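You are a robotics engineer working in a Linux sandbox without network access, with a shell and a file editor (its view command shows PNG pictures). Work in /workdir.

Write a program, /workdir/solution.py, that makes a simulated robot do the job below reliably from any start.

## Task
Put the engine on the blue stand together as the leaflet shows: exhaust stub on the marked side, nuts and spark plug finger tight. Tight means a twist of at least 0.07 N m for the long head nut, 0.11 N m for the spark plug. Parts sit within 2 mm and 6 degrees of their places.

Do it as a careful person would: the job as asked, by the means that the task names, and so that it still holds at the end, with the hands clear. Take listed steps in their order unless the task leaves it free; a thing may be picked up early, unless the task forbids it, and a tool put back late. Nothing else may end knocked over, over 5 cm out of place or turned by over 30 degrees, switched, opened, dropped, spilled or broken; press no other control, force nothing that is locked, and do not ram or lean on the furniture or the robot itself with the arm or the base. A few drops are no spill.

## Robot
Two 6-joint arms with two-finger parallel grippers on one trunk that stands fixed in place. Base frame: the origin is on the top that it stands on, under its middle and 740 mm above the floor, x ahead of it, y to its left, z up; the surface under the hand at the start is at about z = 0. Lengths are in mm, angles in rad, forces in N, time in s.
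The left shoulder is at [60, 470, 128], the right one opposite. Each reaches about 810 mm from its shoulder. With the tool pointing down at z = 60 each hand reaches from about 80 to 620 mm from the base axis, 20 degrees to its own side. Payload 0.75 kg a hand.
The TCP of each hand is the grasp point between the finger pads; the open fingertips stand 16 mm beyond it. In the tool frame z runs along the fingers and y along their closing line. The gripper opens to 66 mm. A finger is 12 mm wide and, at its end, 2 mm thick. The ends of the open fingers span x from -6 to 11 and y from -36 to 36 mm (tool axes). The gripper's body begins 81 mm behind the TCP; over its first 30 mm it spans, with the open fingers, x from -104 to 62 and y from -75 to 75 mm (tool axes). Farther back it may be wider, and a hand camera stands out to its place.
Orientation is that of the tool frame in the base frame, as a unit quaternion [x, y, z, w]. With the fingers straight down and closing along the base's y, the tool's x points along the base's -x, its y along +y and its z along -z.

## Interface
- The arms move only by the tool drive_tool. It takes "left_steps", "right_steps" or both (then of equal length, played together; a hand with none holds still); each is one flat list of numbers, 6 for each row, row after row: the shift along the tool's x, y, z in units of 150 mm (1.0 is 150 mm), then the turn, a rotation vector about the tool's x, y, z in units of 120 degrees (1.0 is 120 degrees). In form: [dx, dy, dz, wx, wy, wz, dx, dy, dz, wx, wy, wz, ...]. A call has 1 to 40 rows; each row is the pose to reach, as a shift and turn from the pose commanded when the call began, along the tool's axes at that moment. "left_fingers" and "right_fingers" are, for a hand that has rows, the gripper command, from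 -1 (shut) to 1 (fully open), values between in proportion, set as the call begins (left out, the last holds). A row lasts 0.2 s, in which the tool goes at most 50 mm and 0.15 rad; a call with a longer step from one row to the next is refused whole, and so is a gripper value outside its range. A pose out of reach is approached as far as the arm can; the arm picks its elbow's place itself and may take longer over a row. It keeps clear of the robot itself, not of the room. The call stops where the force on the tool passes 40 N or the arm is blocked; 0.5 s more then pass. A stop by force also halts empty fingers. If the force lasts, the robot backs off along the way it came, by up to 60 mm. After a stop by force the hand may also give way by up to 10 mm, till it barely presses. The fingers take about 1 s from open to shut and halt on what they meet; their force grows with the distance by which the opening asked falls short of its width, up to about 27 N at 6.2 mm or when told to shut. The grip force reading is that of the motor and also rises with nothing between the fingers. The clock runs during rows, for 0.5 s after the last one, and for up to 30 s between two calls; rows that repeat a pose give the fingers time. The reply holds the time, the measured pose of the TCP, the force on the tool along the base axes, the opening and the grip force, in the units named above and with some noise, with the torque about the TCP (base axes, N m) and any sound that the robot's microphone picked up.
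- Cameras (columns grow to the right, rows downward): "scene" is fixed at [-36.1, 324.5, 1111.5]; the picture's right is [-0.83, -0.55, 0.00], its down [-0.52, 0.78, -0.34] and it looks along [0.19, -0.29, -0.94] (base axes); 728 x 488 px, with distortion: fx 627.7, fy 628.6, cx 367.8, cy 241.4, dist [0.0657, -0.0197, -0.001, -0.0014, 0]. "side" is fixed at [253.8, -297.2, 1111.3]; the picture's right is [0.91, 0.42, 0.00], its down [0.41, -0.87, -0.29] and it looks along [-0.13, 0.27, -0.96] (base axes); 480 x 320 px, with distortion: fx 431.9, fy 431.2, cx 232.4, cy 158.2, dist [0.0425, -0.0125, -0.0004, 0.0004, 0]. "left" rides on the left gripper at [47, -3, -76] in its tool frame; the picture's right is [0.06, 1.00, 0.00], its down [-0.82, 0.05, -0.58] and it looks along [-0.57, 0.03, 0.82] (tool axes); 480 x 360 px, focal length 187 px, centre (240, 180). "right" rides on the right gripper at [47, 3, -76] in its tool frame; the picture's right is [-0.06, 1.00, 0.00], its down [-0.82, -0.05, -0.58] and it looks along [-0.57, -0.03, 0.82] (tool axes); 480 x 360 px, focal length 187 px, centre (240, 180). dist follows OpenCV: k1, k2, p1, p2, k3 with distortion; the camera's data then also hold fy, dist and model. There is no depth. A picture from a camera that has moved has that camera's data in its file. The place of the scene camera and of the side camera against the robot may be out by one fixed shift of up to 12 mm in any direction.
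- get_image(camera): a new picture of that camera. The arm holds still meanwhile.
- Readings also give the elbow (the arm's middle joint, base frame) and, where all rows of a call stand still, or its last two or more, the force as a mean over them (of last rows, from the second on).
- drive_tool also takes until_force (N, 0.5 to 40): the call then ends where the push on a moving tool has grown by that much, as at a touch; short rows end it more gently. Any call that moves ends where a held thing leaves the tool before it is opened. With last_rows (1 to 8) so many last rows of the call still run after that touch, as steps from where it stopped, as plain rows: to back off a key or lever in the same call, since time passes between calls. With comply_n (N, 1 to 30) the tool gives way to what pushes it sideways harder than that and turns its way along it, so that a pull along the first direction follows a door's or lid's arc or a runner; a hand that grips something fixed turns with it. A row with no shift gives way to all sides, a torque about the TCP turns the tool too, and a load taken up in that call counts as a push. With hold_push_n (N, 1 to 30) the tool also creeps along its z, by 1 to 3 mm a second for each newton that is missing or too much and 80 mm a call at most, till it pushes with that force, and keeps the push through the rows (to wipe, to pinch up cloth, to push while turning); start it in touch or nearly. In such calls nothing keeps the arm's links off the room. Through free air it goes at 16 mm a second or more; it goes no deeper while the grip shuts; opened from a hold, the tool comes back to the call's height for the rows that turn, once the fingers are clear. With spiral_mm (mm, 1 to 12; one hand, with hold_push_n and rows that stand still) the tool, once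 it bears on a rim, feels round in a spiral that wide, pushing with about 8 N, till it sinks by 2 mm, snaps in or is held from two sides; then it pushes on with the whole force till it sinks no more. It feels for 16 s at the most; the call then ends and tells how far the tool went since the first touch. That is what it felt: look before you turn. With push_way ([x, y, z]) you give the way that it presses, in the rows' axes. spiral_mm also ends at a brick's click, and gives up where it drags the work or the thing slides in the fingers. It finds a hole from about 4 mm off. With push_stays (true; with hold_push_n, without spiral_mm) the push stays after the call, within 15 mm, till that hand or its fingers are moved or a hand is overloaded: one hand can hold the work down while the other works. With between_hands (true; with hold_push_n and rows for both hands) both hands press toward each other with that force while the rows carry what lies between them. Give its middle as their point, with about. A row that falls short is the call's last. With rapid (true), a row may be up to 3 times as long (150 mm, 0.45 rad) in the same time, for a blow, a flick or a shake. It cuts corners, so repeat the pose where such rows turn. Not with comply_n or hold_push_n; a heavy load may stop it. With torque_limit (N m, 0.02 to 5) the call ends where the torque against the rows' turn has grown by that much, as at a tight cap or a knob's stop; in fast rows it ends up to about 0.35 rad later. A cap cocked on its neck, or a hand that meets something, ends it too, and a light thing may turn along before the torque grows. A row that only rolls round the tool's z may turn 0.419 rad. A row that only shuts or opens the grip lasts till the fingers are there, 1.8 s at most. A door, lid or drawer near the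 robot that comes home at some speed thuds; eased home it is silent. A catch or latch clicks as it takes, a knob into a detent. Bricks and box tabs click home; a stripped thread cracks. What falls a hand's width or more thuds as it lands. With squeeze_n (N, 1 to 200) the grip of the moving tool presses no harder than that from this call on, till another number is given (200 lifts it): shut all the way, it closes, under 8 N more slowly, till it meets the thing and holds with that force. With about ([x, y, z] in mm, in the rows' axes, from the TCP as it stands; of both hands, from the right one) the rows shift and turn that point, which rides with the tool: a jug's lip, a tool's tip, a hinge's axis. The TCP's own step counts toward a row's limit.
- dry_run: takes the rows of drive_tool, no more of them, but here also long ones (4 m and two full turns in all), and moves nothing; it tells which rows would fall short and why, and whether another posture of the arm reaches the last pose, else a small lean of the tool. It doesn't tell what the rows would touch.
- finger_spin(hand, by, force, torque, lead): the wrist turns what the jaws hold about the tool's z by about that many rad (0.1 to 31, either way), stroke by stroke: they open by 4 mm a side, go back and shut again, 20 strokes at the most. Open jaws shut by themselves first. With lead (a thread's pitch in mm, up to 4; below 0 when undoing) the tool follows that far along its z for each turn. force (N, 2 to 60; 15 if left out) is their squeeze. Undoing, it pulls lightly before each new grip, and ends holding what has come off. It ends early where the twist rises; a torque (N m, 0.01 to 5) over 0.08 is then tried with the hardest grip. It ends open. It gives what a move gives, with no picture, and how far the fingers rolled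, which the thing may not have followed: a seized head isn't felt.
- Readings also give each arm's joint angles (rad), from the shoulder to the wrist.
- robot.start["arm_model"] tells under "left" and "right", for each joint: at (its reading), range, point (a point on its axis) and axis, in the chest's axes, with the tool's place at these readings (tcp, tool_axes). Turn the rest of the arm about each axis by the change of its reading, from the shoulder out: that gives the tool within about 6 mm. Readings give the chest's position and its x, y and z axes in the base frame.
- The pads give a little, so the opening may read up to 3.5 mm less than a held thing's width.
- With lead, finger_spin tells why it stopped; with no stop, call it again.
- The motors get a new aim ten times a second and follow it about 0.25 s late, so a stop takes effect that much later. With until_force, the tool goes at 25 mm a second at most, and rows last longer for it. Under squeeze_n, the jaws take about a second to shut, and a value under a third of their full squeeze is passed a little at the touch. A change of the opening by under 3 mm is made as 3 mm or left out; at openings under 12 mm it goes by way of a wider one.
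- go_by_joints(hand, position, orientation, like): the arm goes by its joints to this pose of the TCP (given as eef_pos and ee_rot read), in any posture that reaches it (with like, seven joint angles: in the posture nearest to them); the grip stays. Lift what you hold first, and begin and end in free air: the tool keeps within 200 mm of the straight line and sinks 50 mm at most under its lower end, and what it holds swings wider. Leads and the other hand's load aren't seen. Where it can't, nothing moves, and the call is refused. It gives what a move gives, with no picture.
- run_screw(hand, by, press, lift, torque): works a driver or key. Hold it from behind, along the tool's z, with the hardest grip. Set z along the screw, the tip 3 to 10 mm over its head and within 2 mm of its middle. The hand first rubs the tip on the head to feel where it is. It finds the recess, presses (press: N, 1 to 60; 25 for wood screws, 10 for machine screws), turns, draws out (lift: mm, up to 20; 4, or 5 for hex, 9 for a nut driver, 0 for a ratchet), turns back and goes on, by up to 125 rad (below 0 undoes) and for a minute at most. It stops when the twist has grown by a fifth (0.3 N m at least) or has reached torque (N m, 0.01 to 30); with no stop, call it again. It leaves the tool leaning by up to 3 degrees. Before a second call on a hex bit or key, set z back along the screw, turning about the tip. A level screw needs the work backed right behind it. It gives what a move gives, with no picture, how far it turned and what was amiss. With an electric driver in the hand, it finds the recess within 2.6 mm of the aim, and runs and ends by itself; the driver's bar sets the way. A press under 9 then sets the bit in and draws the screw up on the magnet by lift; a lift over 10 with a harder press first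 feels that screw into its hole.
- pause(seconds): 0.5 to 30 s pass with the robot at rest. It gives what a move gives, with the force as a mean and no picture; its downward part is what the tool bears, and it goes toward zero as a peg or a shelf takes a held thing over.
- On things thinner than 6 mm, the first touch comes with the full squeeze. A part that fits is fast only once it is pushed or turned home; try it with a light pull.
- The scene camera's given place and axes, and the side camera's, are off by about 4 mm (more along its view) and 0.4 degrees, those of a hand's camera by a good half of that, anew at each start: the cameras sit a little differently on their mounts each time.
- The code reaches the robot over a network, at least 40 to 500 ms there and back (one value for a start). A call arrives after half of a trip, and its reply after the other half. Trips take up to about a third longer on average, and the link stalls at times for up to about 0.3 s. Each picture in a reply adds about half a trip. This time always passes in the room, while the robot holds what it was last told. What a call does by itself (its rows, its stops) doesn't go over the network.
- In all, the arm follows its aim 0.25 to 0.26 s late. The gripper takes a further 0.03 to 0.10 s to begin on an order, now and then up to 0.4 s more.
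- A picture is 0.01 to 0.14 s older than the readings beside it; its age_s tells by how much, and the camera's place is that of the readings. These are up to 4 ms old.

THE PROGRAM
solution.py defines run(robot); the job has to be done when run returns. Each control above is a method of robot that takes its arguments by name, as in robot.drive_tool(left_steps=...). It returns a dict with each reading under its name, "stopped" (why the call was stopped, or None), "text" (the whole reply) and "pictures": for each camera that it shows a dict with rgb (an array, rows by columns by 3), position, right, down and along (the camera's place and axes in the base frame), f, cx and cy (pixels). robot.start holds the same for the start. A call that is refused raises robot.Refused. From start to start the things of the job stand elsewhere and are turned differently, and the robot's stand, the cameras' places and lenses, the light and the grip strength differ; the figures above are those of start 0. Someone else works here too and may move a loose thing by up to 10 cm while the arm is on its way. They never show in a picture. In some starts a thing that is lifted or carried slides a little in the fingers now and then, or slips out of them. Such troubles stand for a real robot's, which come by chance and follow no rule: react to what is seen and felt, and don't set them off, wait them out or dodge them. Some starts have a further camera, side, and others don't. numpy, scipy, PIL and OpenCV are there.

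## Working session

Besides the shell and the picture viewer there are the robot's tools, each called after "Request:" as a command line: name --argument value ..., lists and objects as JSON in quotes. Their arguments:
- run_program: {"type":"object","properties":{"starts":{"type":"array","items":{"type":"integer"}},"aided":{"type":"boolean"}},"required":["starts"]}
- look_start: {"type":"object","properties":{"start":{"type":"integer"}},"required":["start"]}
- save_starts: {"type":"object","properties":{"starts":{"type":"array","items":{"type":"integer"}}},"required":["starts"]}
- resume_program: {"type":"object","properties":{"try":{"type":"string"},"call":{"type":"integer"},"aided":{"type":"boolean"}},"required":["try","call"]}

Start 0 reads:
time_s: 0.0
left_eef_pos: [299.8, 469.3, 323.6]
left_ee_rot: [0.001, 1.0, 0.002, -0.01]
left_contact_force: [-1.1, -0.3, -0.2]
left_torque: [0.01, -0.01, -0.02]
left_grip_width: 65.9
left_grasp_force: 0.0
left_joint angles: [0.005, -0.333, 0.0, 1.59, -0.003, 1.902, 0.002]
left_elbow: [18.0, 469.9, 431.0]
right_eef_pos: [289.6, -438.2, 322.3]
right_ee_rot: [0.0, 1.0, -0.001, -0.008]
right_contact_force: [-0.5, 0.5, 0.2]
right_torque: [0.0, -0.03, -0.02]
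right_grip_width: 65.9
right_grasp_force: 0.1
right_joint angles: [0.136, -0.363, 0.0, 1.621, 0.0, 1.899, 0.136]
right_elbow: [10.0, -477.1, 429.9]
chest position: [0.1, 0.0, 127.9]
chest axes: [[1.0, 0.0004, 0.0], [-0.0004, 1.0, 0.0], [0.0, 0.0, 1.0]]
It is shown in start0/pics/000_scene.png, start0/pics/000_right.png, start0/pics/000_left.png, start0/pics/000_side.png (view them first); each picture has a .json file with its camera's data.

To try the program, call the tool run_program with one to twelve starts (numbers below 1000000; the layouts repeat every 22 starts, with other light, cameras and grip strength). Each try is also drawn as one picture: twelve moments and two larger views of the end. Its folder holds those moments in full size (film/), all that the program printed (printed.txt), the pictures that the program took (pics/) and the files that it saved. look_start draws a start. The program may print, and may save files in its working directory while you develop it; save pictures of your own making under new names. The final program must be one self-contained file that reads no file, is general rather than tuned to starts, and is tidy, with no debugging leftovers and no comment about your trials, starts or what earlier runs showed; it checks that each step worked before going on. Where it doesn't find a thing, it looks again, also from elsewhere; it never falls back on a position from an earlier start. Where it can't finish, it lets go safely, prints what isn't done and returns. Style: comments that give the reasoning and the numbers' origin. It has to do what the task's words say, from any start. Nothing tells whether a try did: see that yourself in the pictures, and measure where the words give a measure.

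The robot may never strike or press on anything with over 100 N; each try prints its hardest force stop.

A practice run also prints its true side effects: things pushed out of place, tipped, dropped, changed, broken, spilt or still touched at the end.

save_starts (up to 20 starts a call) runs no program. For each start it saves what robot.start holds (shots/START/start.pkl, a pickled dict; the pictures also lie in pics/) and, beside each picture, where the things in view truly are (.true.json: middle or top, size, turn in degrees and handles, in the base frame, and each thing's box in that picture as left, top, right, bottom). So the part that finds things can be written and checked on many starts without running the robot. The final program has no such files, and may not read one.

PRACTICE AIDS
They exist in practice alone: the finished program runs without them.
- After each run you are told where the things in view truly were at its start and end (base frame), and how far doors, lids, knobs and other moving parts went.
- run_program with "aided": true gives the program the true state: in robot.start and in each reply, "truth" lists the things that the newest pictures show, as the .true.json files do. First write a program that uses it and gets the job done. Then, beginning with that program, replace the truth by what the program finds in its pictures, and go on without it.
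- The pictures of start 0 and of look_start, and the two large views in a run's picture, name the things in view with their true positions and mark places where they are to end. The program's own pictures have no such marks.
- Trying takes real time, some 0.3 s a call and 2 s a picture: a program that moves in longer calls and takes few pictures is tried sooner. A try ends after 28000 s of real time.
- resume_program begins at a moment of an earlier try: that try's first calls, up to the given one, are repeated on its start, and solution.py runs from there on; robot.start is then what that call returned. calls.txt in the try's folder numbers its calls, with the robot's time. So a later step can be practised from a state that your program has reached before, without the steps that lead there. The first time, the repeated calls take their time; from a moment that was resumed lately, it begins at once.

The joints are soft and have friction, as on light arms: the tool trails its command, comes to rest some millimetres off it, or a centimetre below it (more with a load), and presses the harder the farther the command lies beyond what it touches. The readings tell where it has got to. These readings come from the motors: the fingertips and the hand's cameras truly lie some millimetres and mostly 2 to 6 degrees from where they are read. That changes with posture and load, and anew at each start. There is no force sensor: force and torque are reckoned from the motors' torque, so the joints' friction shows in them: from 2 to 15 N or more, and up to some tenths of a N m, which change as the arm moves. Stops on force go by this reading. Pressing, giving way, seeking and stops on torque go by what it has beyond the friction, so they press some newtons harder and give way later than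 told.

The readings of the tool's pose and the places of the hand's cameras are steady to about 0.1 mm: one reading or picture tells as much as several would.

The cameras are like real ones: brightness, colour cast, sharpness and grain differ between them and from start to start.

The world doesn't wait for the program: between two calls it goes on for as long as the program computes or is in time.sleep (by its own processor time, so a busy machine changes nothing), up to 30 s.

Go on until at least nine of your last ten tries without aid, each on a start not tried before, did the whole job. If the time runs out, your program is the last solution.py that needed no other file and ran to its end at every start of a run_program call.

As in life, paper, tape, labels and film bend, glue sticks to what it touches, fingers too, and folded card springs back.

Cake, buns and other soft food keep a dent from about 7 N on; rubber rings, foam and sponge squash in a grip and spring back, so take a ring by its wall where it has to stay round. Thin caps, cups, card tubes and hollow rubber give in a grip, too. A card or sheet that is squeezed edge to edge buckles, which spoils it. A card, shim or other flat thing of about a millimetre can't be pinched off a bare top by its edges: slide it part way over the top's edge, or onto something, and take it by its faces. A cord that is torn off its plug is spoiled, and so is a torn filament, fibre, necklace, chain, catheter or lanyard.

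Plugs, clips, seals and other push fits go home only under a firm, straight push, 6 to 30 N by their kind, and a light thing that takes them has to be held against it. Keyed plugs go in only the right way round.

```bash
cd /workdir; ls -laR . | head -60; cat start0/pics/*.json; python3 -c "import numpy, scipy, cv2, PIL; print(numpy.__version__, scipy.__version__, cv2.__version__, PIL.__version__)"; nproc; free -g
```

```text
.:
total 16
drwxr-xr-x  4 agent agent 4096 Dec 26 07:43 .
drwxr-xr-x 22 root  root  4096 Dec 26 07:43 ..
drwxr-xr-x  2 agent agent 4096 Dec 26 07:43 pics
drwxr-xr-x  3 agent agent 4096 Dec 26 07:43 start0

./pics:
total 8
drwxr-xr-x 2 agent agent 4096 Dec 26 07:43 .
drwxr-xr-x 4 agent agent 4096 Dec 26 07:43 ..

./start0:
total 12
drwxr-xr-x 3 agent agent 4096 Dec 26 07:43 .
drwxr-xr-x 4 agent agent 4096 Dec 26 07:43 ..
drwxr-xr-x 2 agent agent 4096 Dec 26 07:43 pics

./start0/pics:
total 1260
drwxr-xr-x 2 agent agent   4096 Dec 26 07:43 .
drwxr-xr-x 3 agent agent   4096 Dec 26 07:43 ..
-rw-r--r-- 1 agent agent    195 Jan  1  1970 000_left.json
-rw-r--r-- 1 agent agent 243975 Jan  1  1970 000_left.png
-rw-r--r-- 1 agent agent    198 Jan  1  1970 000_right.json
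-rw-r--r-- 1 agent agent 197455 Jan  1  1970 000_right.png
-rw-r--r-- 1 agent agent    276 Jan  1  1970 000_scene.json
-rw-r--r-- 1 agent agent 568926 Jan  1  1970 000_scene.png
-rw-r--r-- 1 agent agent    274 Jan  1  1970 000_side.json
-rw-r--r-- 1 agent agent 248486 Jan  1  1970 000_side.png
{"position": [253.8, 466.0, 400.2], "right": [-0.0582, 0.9983, 0.0038], "down": [0.8271, 0.0461, 0.5602], "along": [0.5589, 0.0358, -0.8284], "f": 187.3, "cx": 240.0, "cy": 180.0, "age_s": 0.034}{"position": [244.6, -435.6, 398.6], "right": [0.0591, 0.9982, -0.0026], "down": [0.8253, -0.0474, 0.5627], "along": [0.5615, -0.0355, -0.8267], "f": 187.3, "cx": 240.0, "cy": 180.0, "age_s": 0.041}{"position": [-36.1, 324.5, 1111.5], "right": [-0.8335, -0.5525, 0.0], "down": [-0.5186, 0.7824, -0.3449], "along": [0.1905, -0.2875, -0.9386], "f": 627.7, "cx": 367.8, "cy": 241.4, "fy": 628.6, "dist": [0.0657, -0.0197, -0.001, -0.0014, 0], "model": "radial", "age_s": 0.032}{"position": [253.8, -297.2, 1111.3], "right": [0.9055, 0.4244, 0.0], "down": [0.4055, -0.8652, -0.2948], "along": [-0.1251, 0.267, -0.9555], "f": 431.9, "cx": 232.4, "cy": 158.2, "fy": 431.2, "dist": [0.0425, -0.0125, -0.0004, 0.0004, 0], "model": "radial", "age_s": 0.038}2.3.5 1.16.1 4.12.0 12.3.0
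2
               total        used        free      shared  buff/cache   available
Mem:               3           0           3           0           0           3
Swap:              0           0           0
```

View /workdir/start0/pics/000_scene.png

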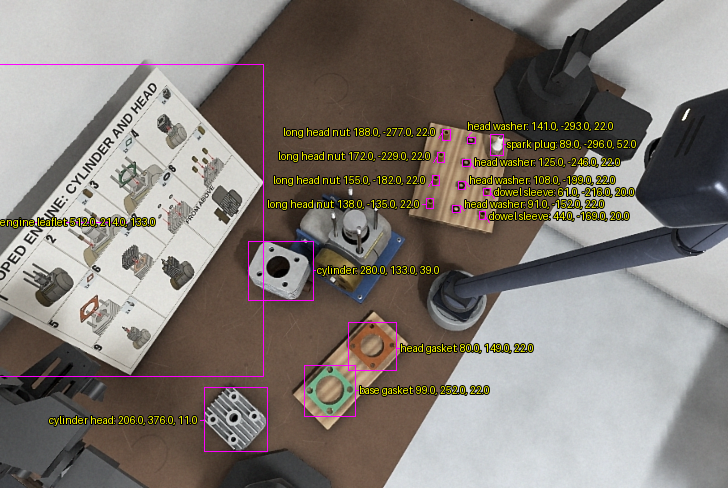

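View /workdir/start0/pics/000_right.png

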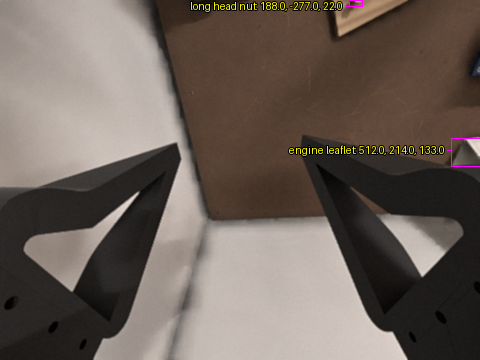

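View /workdir/start0/pics/000_left.png

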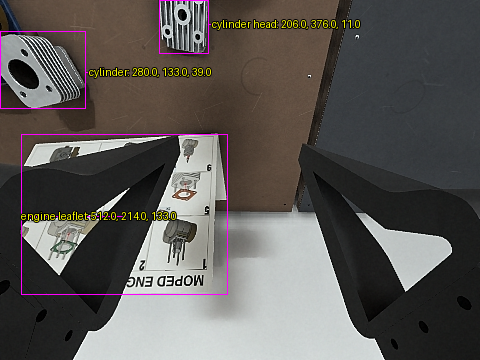

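View /workdir/start0/pics/000_side.png

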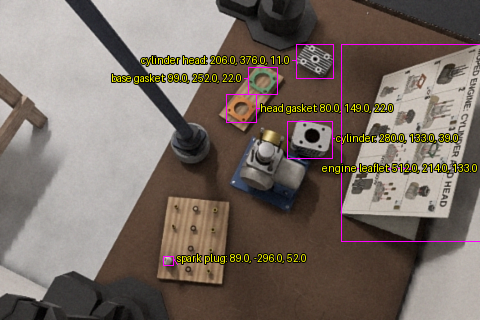

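Request:
save_starts --starts '[0,1,2,3,4,5,6,7,8,9,10,11,12,13,14,15,16,17,18,19]'

```text
shots/0: start.pkl, pics/000_scene.true.json, pics/000_right.true.json, pics/000_left.true.json, pics/000_side.true.json
shots/1: start.pkl, pics/000_scene.true.json, pics/000_right.true.json, pics/000_left.true.json, pics/000_side.true.json
shots/2: start.pkl, pics/000_scene.true.json, pics/000_right.true.json, pics/000_left.true.json, pics/000_side.true.json
shots/3: start.pkl, pics/000_scene.true.json, pics/000_right.true.json, pics/000_left.true.json, pics/000_side.true.json
shots/4: start.pkl, pics/000_scene.true.json, pics/000_right.true.json, pics/000_left.true.json, pics/000_side.true.json
shots/5: start.pkl, pics/000_scene.true.json, pics/000_right.true.json, pics/000_left.true.json, pics/000_side.true.json
shots/6: start.pkl, pics/000_scene.true.json, pics/000_right.true.json, pics/000_left.true.json, pics/000_side.true.json
shots/7: start.pkl, pics/000_scene.true.json, pics/000_right.true.json, pics/000_left.true.json, pics/000_side.true.json
shots/8: start.pkl, pics/000_scene.true.json, pics/000_right.true.json, pics/000_left.true.json, pics/000_side.true.json
shots/9: start.pkl, pics/000_scene.true.json, pics/000_right.true.json, pics/000_left.true.json, pics/000_side.true.json
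shots/10: start.pkl, pics/000_scene.true.json, pics/000_right.true.json, pics/000_left.true.json, pics/000_side.true.json
shots/11: start.pkl, pics/000_scene.true.json, pics/000_right.true.json, pics/000_left.true.json, pics/000_side.true.json
shots/12: start.pkl, pics/000_scene.true.json, pics/000_right.true.json, pics/000_left.true.json, pics/000_side.true.json
shots/13: start.pkl, pics/000_scene.true.json, pics/000_right.true.json, pics/000_left.true.json, pics/000_side.true.json
shots/14: start.pkl, pics/000_scene.true.json, pics/000_right.true.json, pics/000_left.true.json, pics/000_side.true.json
shots/15: start.pkl, pics/000_scene.true.json, pics/000_right.true.json, pics/000_left.true.json, pics/000_side.true.json
shots/16: start.pkl, pics/000_scene.true.json, pics/000_right.true.json, pics/000_left.true.json, pics/000_side.true.json
shots/17: start.pkl, pics/000_scene.true.json, pics/000_right.true.json, pics/000_left.true.json, pics/000_side.true.json
shots/18: start.pkl, pics/000_scene.true.json, pics/000_right.true.json, pics/000_left.true.json, pics/000_side.true.json
shots/19: start.pkl, pics/000_scene.true.json, pics/000_right.true.json, pics/000_left.true.json, pics/000_side.true.json
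```

Request:
save_starts --starts '[20,21,22,23]'

```text
shots/20: start.pkl, pics/000_scene.true.json, pics/000_right.true.json, pics/000_left.true.json, pics/000_side.true.json
shots/21: start.pkl, pics/000_scene.true.json, pics/000_right.true.json, pics/000_left.true.json, pics/000_side.true.json
shots/22: start.pkl, pics/000_scene.true.json, pics/000_right.true.json, pics/000_left.true.json, pics/000_side.true.json
shots/23: start.pkl, pics/000_scene.true.json, pics/000_right.true.json, pics/000_left.true.json, pics/000_side.true.json
```

```bash
cd /workdir; ls shots/0 shots/0/pics; cat shots/0/pics/000_scene.true.json; python3 -c "
import pickle
s=pickle.load(open('shots/0/start.pkl','rb'))
for k,v in s.items():
    if k=='pictures':
        for c,p in v.items(): print(c,{a:(b.shape if a=='rgb' else b) for a,b in p.items()})
    else: print(k,':',v)
"
```

```text
shots/0:
pics
start.pkl

shots/0/pics:
000_left.json
000_left.png
000_left.true.json
000_right.json
000_right.png
000_right.true.json
000_scene.json
000_scene.png
000_scene.true.json
000_side.json
000_side.png
000_side.true.json
{"time_s": 0.0, "things": [{"name": "dowel sleeve", "centre": [44.0, -169.0, 20.0], "size": [10.0, 10.0, 15.0], "yaw": -70.0, "tilt": 0, "foot_top_z": [12.0, 27.0], "box": [479, 211, 485, 219]}, {"name": "dowel sleeve", "centre": [61.0, -216.0, 20.0], "size": [10.0, 10.0, 15.0], "yaw": -70.0, "tilt": 0, "foot_top_z": [12.0, 27.0], "box": [483, 188, 490, 195]}, {"name": "base gasket", "centre": [99.0, 252.0, 22.0], "size": [64.0, 64.0, 1.0], "yaw": -100.0, "tilt": 0, "foot_top_z": [21.0, 22.0], "box": [304, 365, 355, 416]}, {"name": "cylinder", "centre": [280.0, 133.0, 39.0], "size": [70.0, 102.0, 78.0], "yaw": -79.0, "tilt": 0, "foot_top_z": [0.0, 78.0], "box": [248, 241, 313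, 300]}, {"name": "head gasket", "centre": [80.0, 149.0, 22.0], "size": [64.0, 64.0, 1.0], "yaw": -100.0, "tilt": 0, "foot_top_z": [21.0, 22.0], "box": [348, 322, 396, 370]}, {"name": "cylinder head", "centre": [206.0, 376.0, 11.0], "size": [70.0, 92.0, 22.0], "yaw": -98.0, "tilt": 0, "foot_top_z": [0.0, 22.0], "box": [204, 387, 267, 451]}, {"name": "head washer", "centre": [91.0, -152.0, 22.0], "size": [14.0, 14.0, 2.0], "yaw": -70.0, "tilt": 0, "foot_top_z": [21.0, 23.0], "box": [452, 205, 460, 212]}, {"name": "head washer", "centre": [108.0, -199.0, 22.0], "size": [14.0, 14.0, 2.0], "yaw": -70.0, "tilt": 0, "foot_top_z": [21.0, 23.0], "box": [458, 181, 465, 189]}, {"name": "head washer", "centre": [125.0, -246.0, 22.0], "size": [14.0, 14.0, 2.0], "yaw": -70.0, "tilt": 0, "foot_top_z": [21.0, 23.0], "box": [462, 159, 470, 166]}, {"name": "head washer", "centre": [141.0, -293.0, 22.0], "size": [14.0, 14.0, 2.0], "yaw": -70.0, "tilt": 0, "foot_top_z": [21.0, 23.0], "box": [467, 137, 475, 143]}, {"name": "long head nut", "centre": [138.0, -135.0, 22.0], "size": [11.0, 13.0, 19.0], "yaw": -70.0, "tilt": 0, "foot_top_z": [12.0, 31.0], "box": [426, 198, 433, 208]}, {"name": "long head nut", "centre": [155.0, -182.0, 22.0], "size": [11.0, 13.0, 19.0], "yaw": -70.0, "tilt": 0, "foot_top_z": [12.0, 31.0], "box": [432, 175, 439, 185]}, {"name": "long head nut", "centre": [172.0, -229.0, 22.0], "size": [11.0, 13.0, 19.0], "yaw": -70.0, "tilt": 0, "foot_top_z": [12.0, 31.0], "box": [437, 152, 444, 162]}, {"name": "long head nut", "centre": [188.0, -277.0, 22.0], "size": [11.0, 13.0, 19.0], "yaw": -70.0, "tilt": 0, "foot_top_z": [12.0, 31.0], "box": [442, 129, 450, 140]}, {"name": "spark plug", "centre": [89.0, -296.0, 52.0], "size": [24.0, 21.0, 72.0], "yaw": -70.0, "tilt": 0, "foot_top_z":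 [16.0, 88.0], "box": [490, 134, 503, 155]}, {"name": "engine leaflet", "centre": [512.0, 214.0, 133.0], "size": [420.0, 193.0, 265.0], "yaw": -86.0, "tilt": 0, "foot_top_z": [0.0, 265.0], "box": [-10, 64, 263, 376]}]}stopped : None
text : time_s: 0.0
left_eef_pos: [299.8, 469.3, 323.6]
left_ee_rot: [0.001, 1.0, 0.002, -0.01]
left_contact_force: [-1.1, -0.3, -0.2]
left_torque: [0.01, -0.01, -0.02]
left_grip_width: 65.9
left_grasp_force: 0.0
left_joint angles: [0.005, -0.333, 0.0, 1.59, -0.003, 1.902, 0.002]
left_elbow: [18.0, 469.9, 431.0]
right_eef_pos: [289.6, -438.2, 322.3]
right_ee_rot: [0.0, 1.0, -0.001, -0.008]
right_contact_force: [-0.5, 0.5, 0.2]
right_torque: [0.0, -0.03, -0.02]
right_grip_width: 65.9
right_grasp_force: 0.1
right_joint angles: [0.136, -0.363, 0.0, 1.621, 0.0, 1.899, 0.136]
right_elbow: [10.0, -477.1, 429.9]
chest position: [0.1, 0.0, 127.9]
chest axes: [[1.0, 0.0004, 0.0], [-0.0004, 1.0, 0.0], [0.0, 0.0, 1.0]]
time_s : 0.0
left_eef_pos : [299.8, 469.3, 323.6]
left_ee_rot : [0.001, 1.0, 0.002, -0.01]
left_contact_force : [-1.1, -0.3, -0.2]
left_torque : [0.01, -0.01, -0.02]
left_grip_width : 65.9
left_grasp_force : 0.0
left_joint angles : [0.005, -0.333, 0.0, 1.59, -0.003, 1.902, 0.002]
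left_elbow : [18.0, 469.9, 431.0]
right_eef_pos : [289.6, -438.2, 322.3]
right_ee_rot : [0.0, 1.0, -0.001, -0.008]
right_contact_force : [-0.5, 0.5, 0.2]
right_torque : [0.0, -0.03, -0.02]
right_grip_width : 65.9
right_grasp_force : 0.1
right_joint angles : [0.136, -0.363, 0.0, 1.621, 0.0, 1.899, 0.136]
right_elbow : [10.0, -477.1, 429.9]
chest position : [0.1, 0.0, 127.9]
chest axes : [[1.0, 0.0004, 0.0], [-0.0004, 1.0, 0.0], [0.0, 0.0, 1.0]]
scene {'position': array([ -36.1,  324.5, 1111.5]), 'right': array([-0.8335, -0.5525,  0.    ]), 'down': array([-0.5186,  0.7824, -0.3449]), 'along': array([ 0.1905, -0.2875, -0.9386]), 'f': 627.7, 'cx': 367.8, 'cy': 241.4, 'fy': 628.6, 'dist': array([ 0.0657, -0.0197, -0.001 , -0.0014,  0.    ]), 'model': 'radial', 'age_s': 0.032, 'rgb': (488, 728, 3)}
right {'position': array([ 244.6, -435.6,  398.6]), 'right': array([ 0.0591,  0.9982, -0.0026]), 'down': array([ 0.8253, -0.0474,  0.5627]), 'along': array([ 0.5615, -0.0355, -0.8267]), 'f': 187.3, 'cx': 240.0, 'cy': 180.0, 'age_s': 0.041, 'rgb': (360, 480, 3)}
left {'position': array([253.8, 466. , 400.2]), 'right': array([-0.0582,  0.9983,  0.0038]), 'down': array([0.8271, 0.0461, 0.5602]), 'along': array([ 0.5589,  0.0358, -0.8284]), 'f': 187.3, 'cx': 240.0, 'cy': 180.0, 'age_s': 0.034, 'rgb': (360, 480, 3)}
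side {'position': array([ 253.8, -297.2, 1111.3]), 'right': array([0.9055, 0.4244, 0.    ]), 'down': array([ 0.4055, -0.8652, -0.2948]), 'along': array([-0.1251,  0.267 , -0.9555]), 'f': 431.9, 'cx': 232.4, 'cy': 158.2, 'fy': 431.2, 'dist': array([ 0.0425, -0.0125, -0.0004,  0.0004,  0.    ]), 'model': 'radial', 'age_s': 0.038, 'rgb': (320, 480, 3)}
arm_model : {'left': {'at': [0.00593, -0.33266, 0.0, 1.59052, -0.00297, 1.90293, 0.00175], 'range': [[-3.05433, 3.05433], [-1.81514, 1.22173], [0.0, 0.0], [0.03491, 3.10669], [-3.05433, 3.05433], [-1.8326, 2.19911], [-3.05433, 3.05433]], 'point': [[60.0, 470.0, -48.0], [60.0, 470.0, 0.0], [60.0, 470.0, 0.0], [18.3, 470.2, 303.0], [208.6, 469.1, 364.6], [303.8, 468.6, 395.4], [301.8, 468.9, 290.7]], 'axis': [[0.0, 0.0, -1.0], [0.0059, 1.0, 0.0], [0.0, 0.0, 0.0], [0.0059, 1.0, 0.0], [-0.9514, 0.0056, -0.3078], [0.005, 1.0, 0.0028], [0.0191, -0.0029, 0.9998]], 'slides': [False, False, False, False, False, False, False], 'tcp': [300.0, 469.1, 195.7], 'tool_axes': [[-0.9998, 0.0024, 0.0183], [0.0024, 1.0, 0.0029], [-0.0183, 0.0029, -0.9998]]}, 'right': {'at': [0.13631, -0.36285, 0.0, 1.62106, 0.0007, 1.89927, 0.13579], 'range': [[-3.05433, 3.05433], [-1.81514, 1.22173], [0.0, 0.0], [0.03491, 3.10669], [-3.05433, 3.05433], [-1.8326, 2.19911], [-3.05433, 3.05433]], 'point': [[60.0, -470.0, -48.0], [60.0, -470.0, 0.0], [60.0, -470.0, 0.0], [9.6, -476.9, 301.6], [198.2, -451.0, 363.2], [292.4, -438.1, 393.9], [290.8, -438.3, 289.2]], 'axis': [[0.0, 0.0, 1.0], [-0.136, 0.9907, 0.0], [0.0, 0.0, 0.0], [-0.136, 0.9907, 0.0], [0.9427, 0.1294, 0.3076], [-0.1362, 0.9907, 0.0006], [-0.0158, -0.0016, -0.9999]], 'slides': [False, False, False, False, False, False, False], 'tcp': [289.4, -438.4, 194.2], 'tool_axes': [[-0.9999, -0.0001, 0.015], [-0.0001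, 1.0, -0.0016], [-0.015, -0.0016, -0.9999]]}}
```

```bash
cd /workdir; mkdir -p v; python3 -c "
import pickle,cv2,numpy as np
for g in range(4):
    ims=[]
    for i in range(g*6,g*6+6):
        s=pickle.load(open(f'shots/{i}/start.pkl','rb'))
        im=s['pictures']['scene']['rgb'][:,:,::-1].copy()
        print(i,im.shape,list(s['pictures']),s['pictures']['scene']['position'],s['pictures']['scene']['f'])
        im=cv2.resize(im,(728,488))
        cv2.putText(im,str(i),(10,30),0,1,(0,0,255),2)
        ims.append(im)
    cv2.imwrite(f'v/g{g}.png',np.vstack([np.hstack(ims[0:2]),np.hstack(ims[2:4]),np.hstack(ims[4:6])]))
"
```

```text
0 (488, 728, 3) ['scene', 'right', 'left', 'side'] [ -36.1  324.5 1111.5] 627.7
1 (488, 728, 3) ['scene', 'right', 'left', 'side'] [-580.3 -317.1  880.3] 641.9
2 (488, 728, 3) ['scene', 'right', 'left', 'side'] [-109.4  374.6 1063.5] 648.5
3 (488, 728, 3) ['scene', 'right', 'left', 'side'] [-140.5  117.7 1185.4] 581.0
4 (488, 728, 3) ['scene', 'right', 'left', 'side'] [ 176.   167.9 1213.6] 421.0
5 (488, 728, 3) ['scene', 'right', 'left', 'side'] [ -85.3   64.1 1086.7] 585.7
6 (488, 728, 3) ['scene', 'right', 'left', 'side'] [ -66.6   45.4 1098.4] 623.3
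7 (488, 728, 3) ['scene', 'right', 'left', 'side'] [-176.1  281.4 1082.5] 587.8
8 (488, 728, 3) ['scene', 'right', 'left', 'side'] [ 132.2   94.8 1164.8] 455.7
9 (488, 728, 3) ['scene', 'right', 'left', 'side'] [ -87.8  325.  1110.8] 552.5
10 (488, 728, 3) ['scene', 'right', 'left', 'side'] [-103.4  175.8 1114.9] 569.3
11 (488, 728, 3) ['scene', 'right', 'left', 'side'] [ 242.3  -82.8 1133. ] 636.3
12 (488, 728, 3) ['scene', 'right', 'left', 'side'] [-153.5  155.4 1059.2] 648.5
13 (488, 728, 3) ['scene', 'right', 'left', 'side'] [ -20.3   52.5 1123. ] 515.6
14 (488, 728, 3) ['scene', 'right', 'left', 'side'] [-129.   189.8 1115.5] 636.2
15 (488, 728, 3) ['scene', 'right', 'left', 'side'] [-226.4   52.8 1487.7] 648.5
16 (488, 728, 3) ['scene', 'right', 'left', 'side'] [-102.6   35.7 1121.2] 583.7
17 (488, 728, 3) ['scene', 'right', 'left', 'side'] [-141.5  321.7 1100.1] 627.7
18 (488, 728, 3) ['scene', 'right', 'left', 'side'] [ -92.8  189.  1157.4] 563.0
19 (488, 728, 3) ['scene', 'right', 'left', 'side'] [-159.8 -294.8 1132.6] 373.8
20 (488, 728, 3) ['scene', 'right', 'left', 'side'] [-1.0000e-01  1.5900e+01  1.2044e+03] 481.8
21 (488, 728, 3) ['scene', 'right', 'left', 'side'] [-291.8  -47.1 1394.9] 648.5
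22 (488, 728, 3) ['scene', 'right', 'left', 'side'] [ -90.4  238.2 1092.2] 628.6
23 (488, 728, 3) ['scene', 'right', 'left', 'side'] [-444.2 -401.9  917.5] 612.8
```

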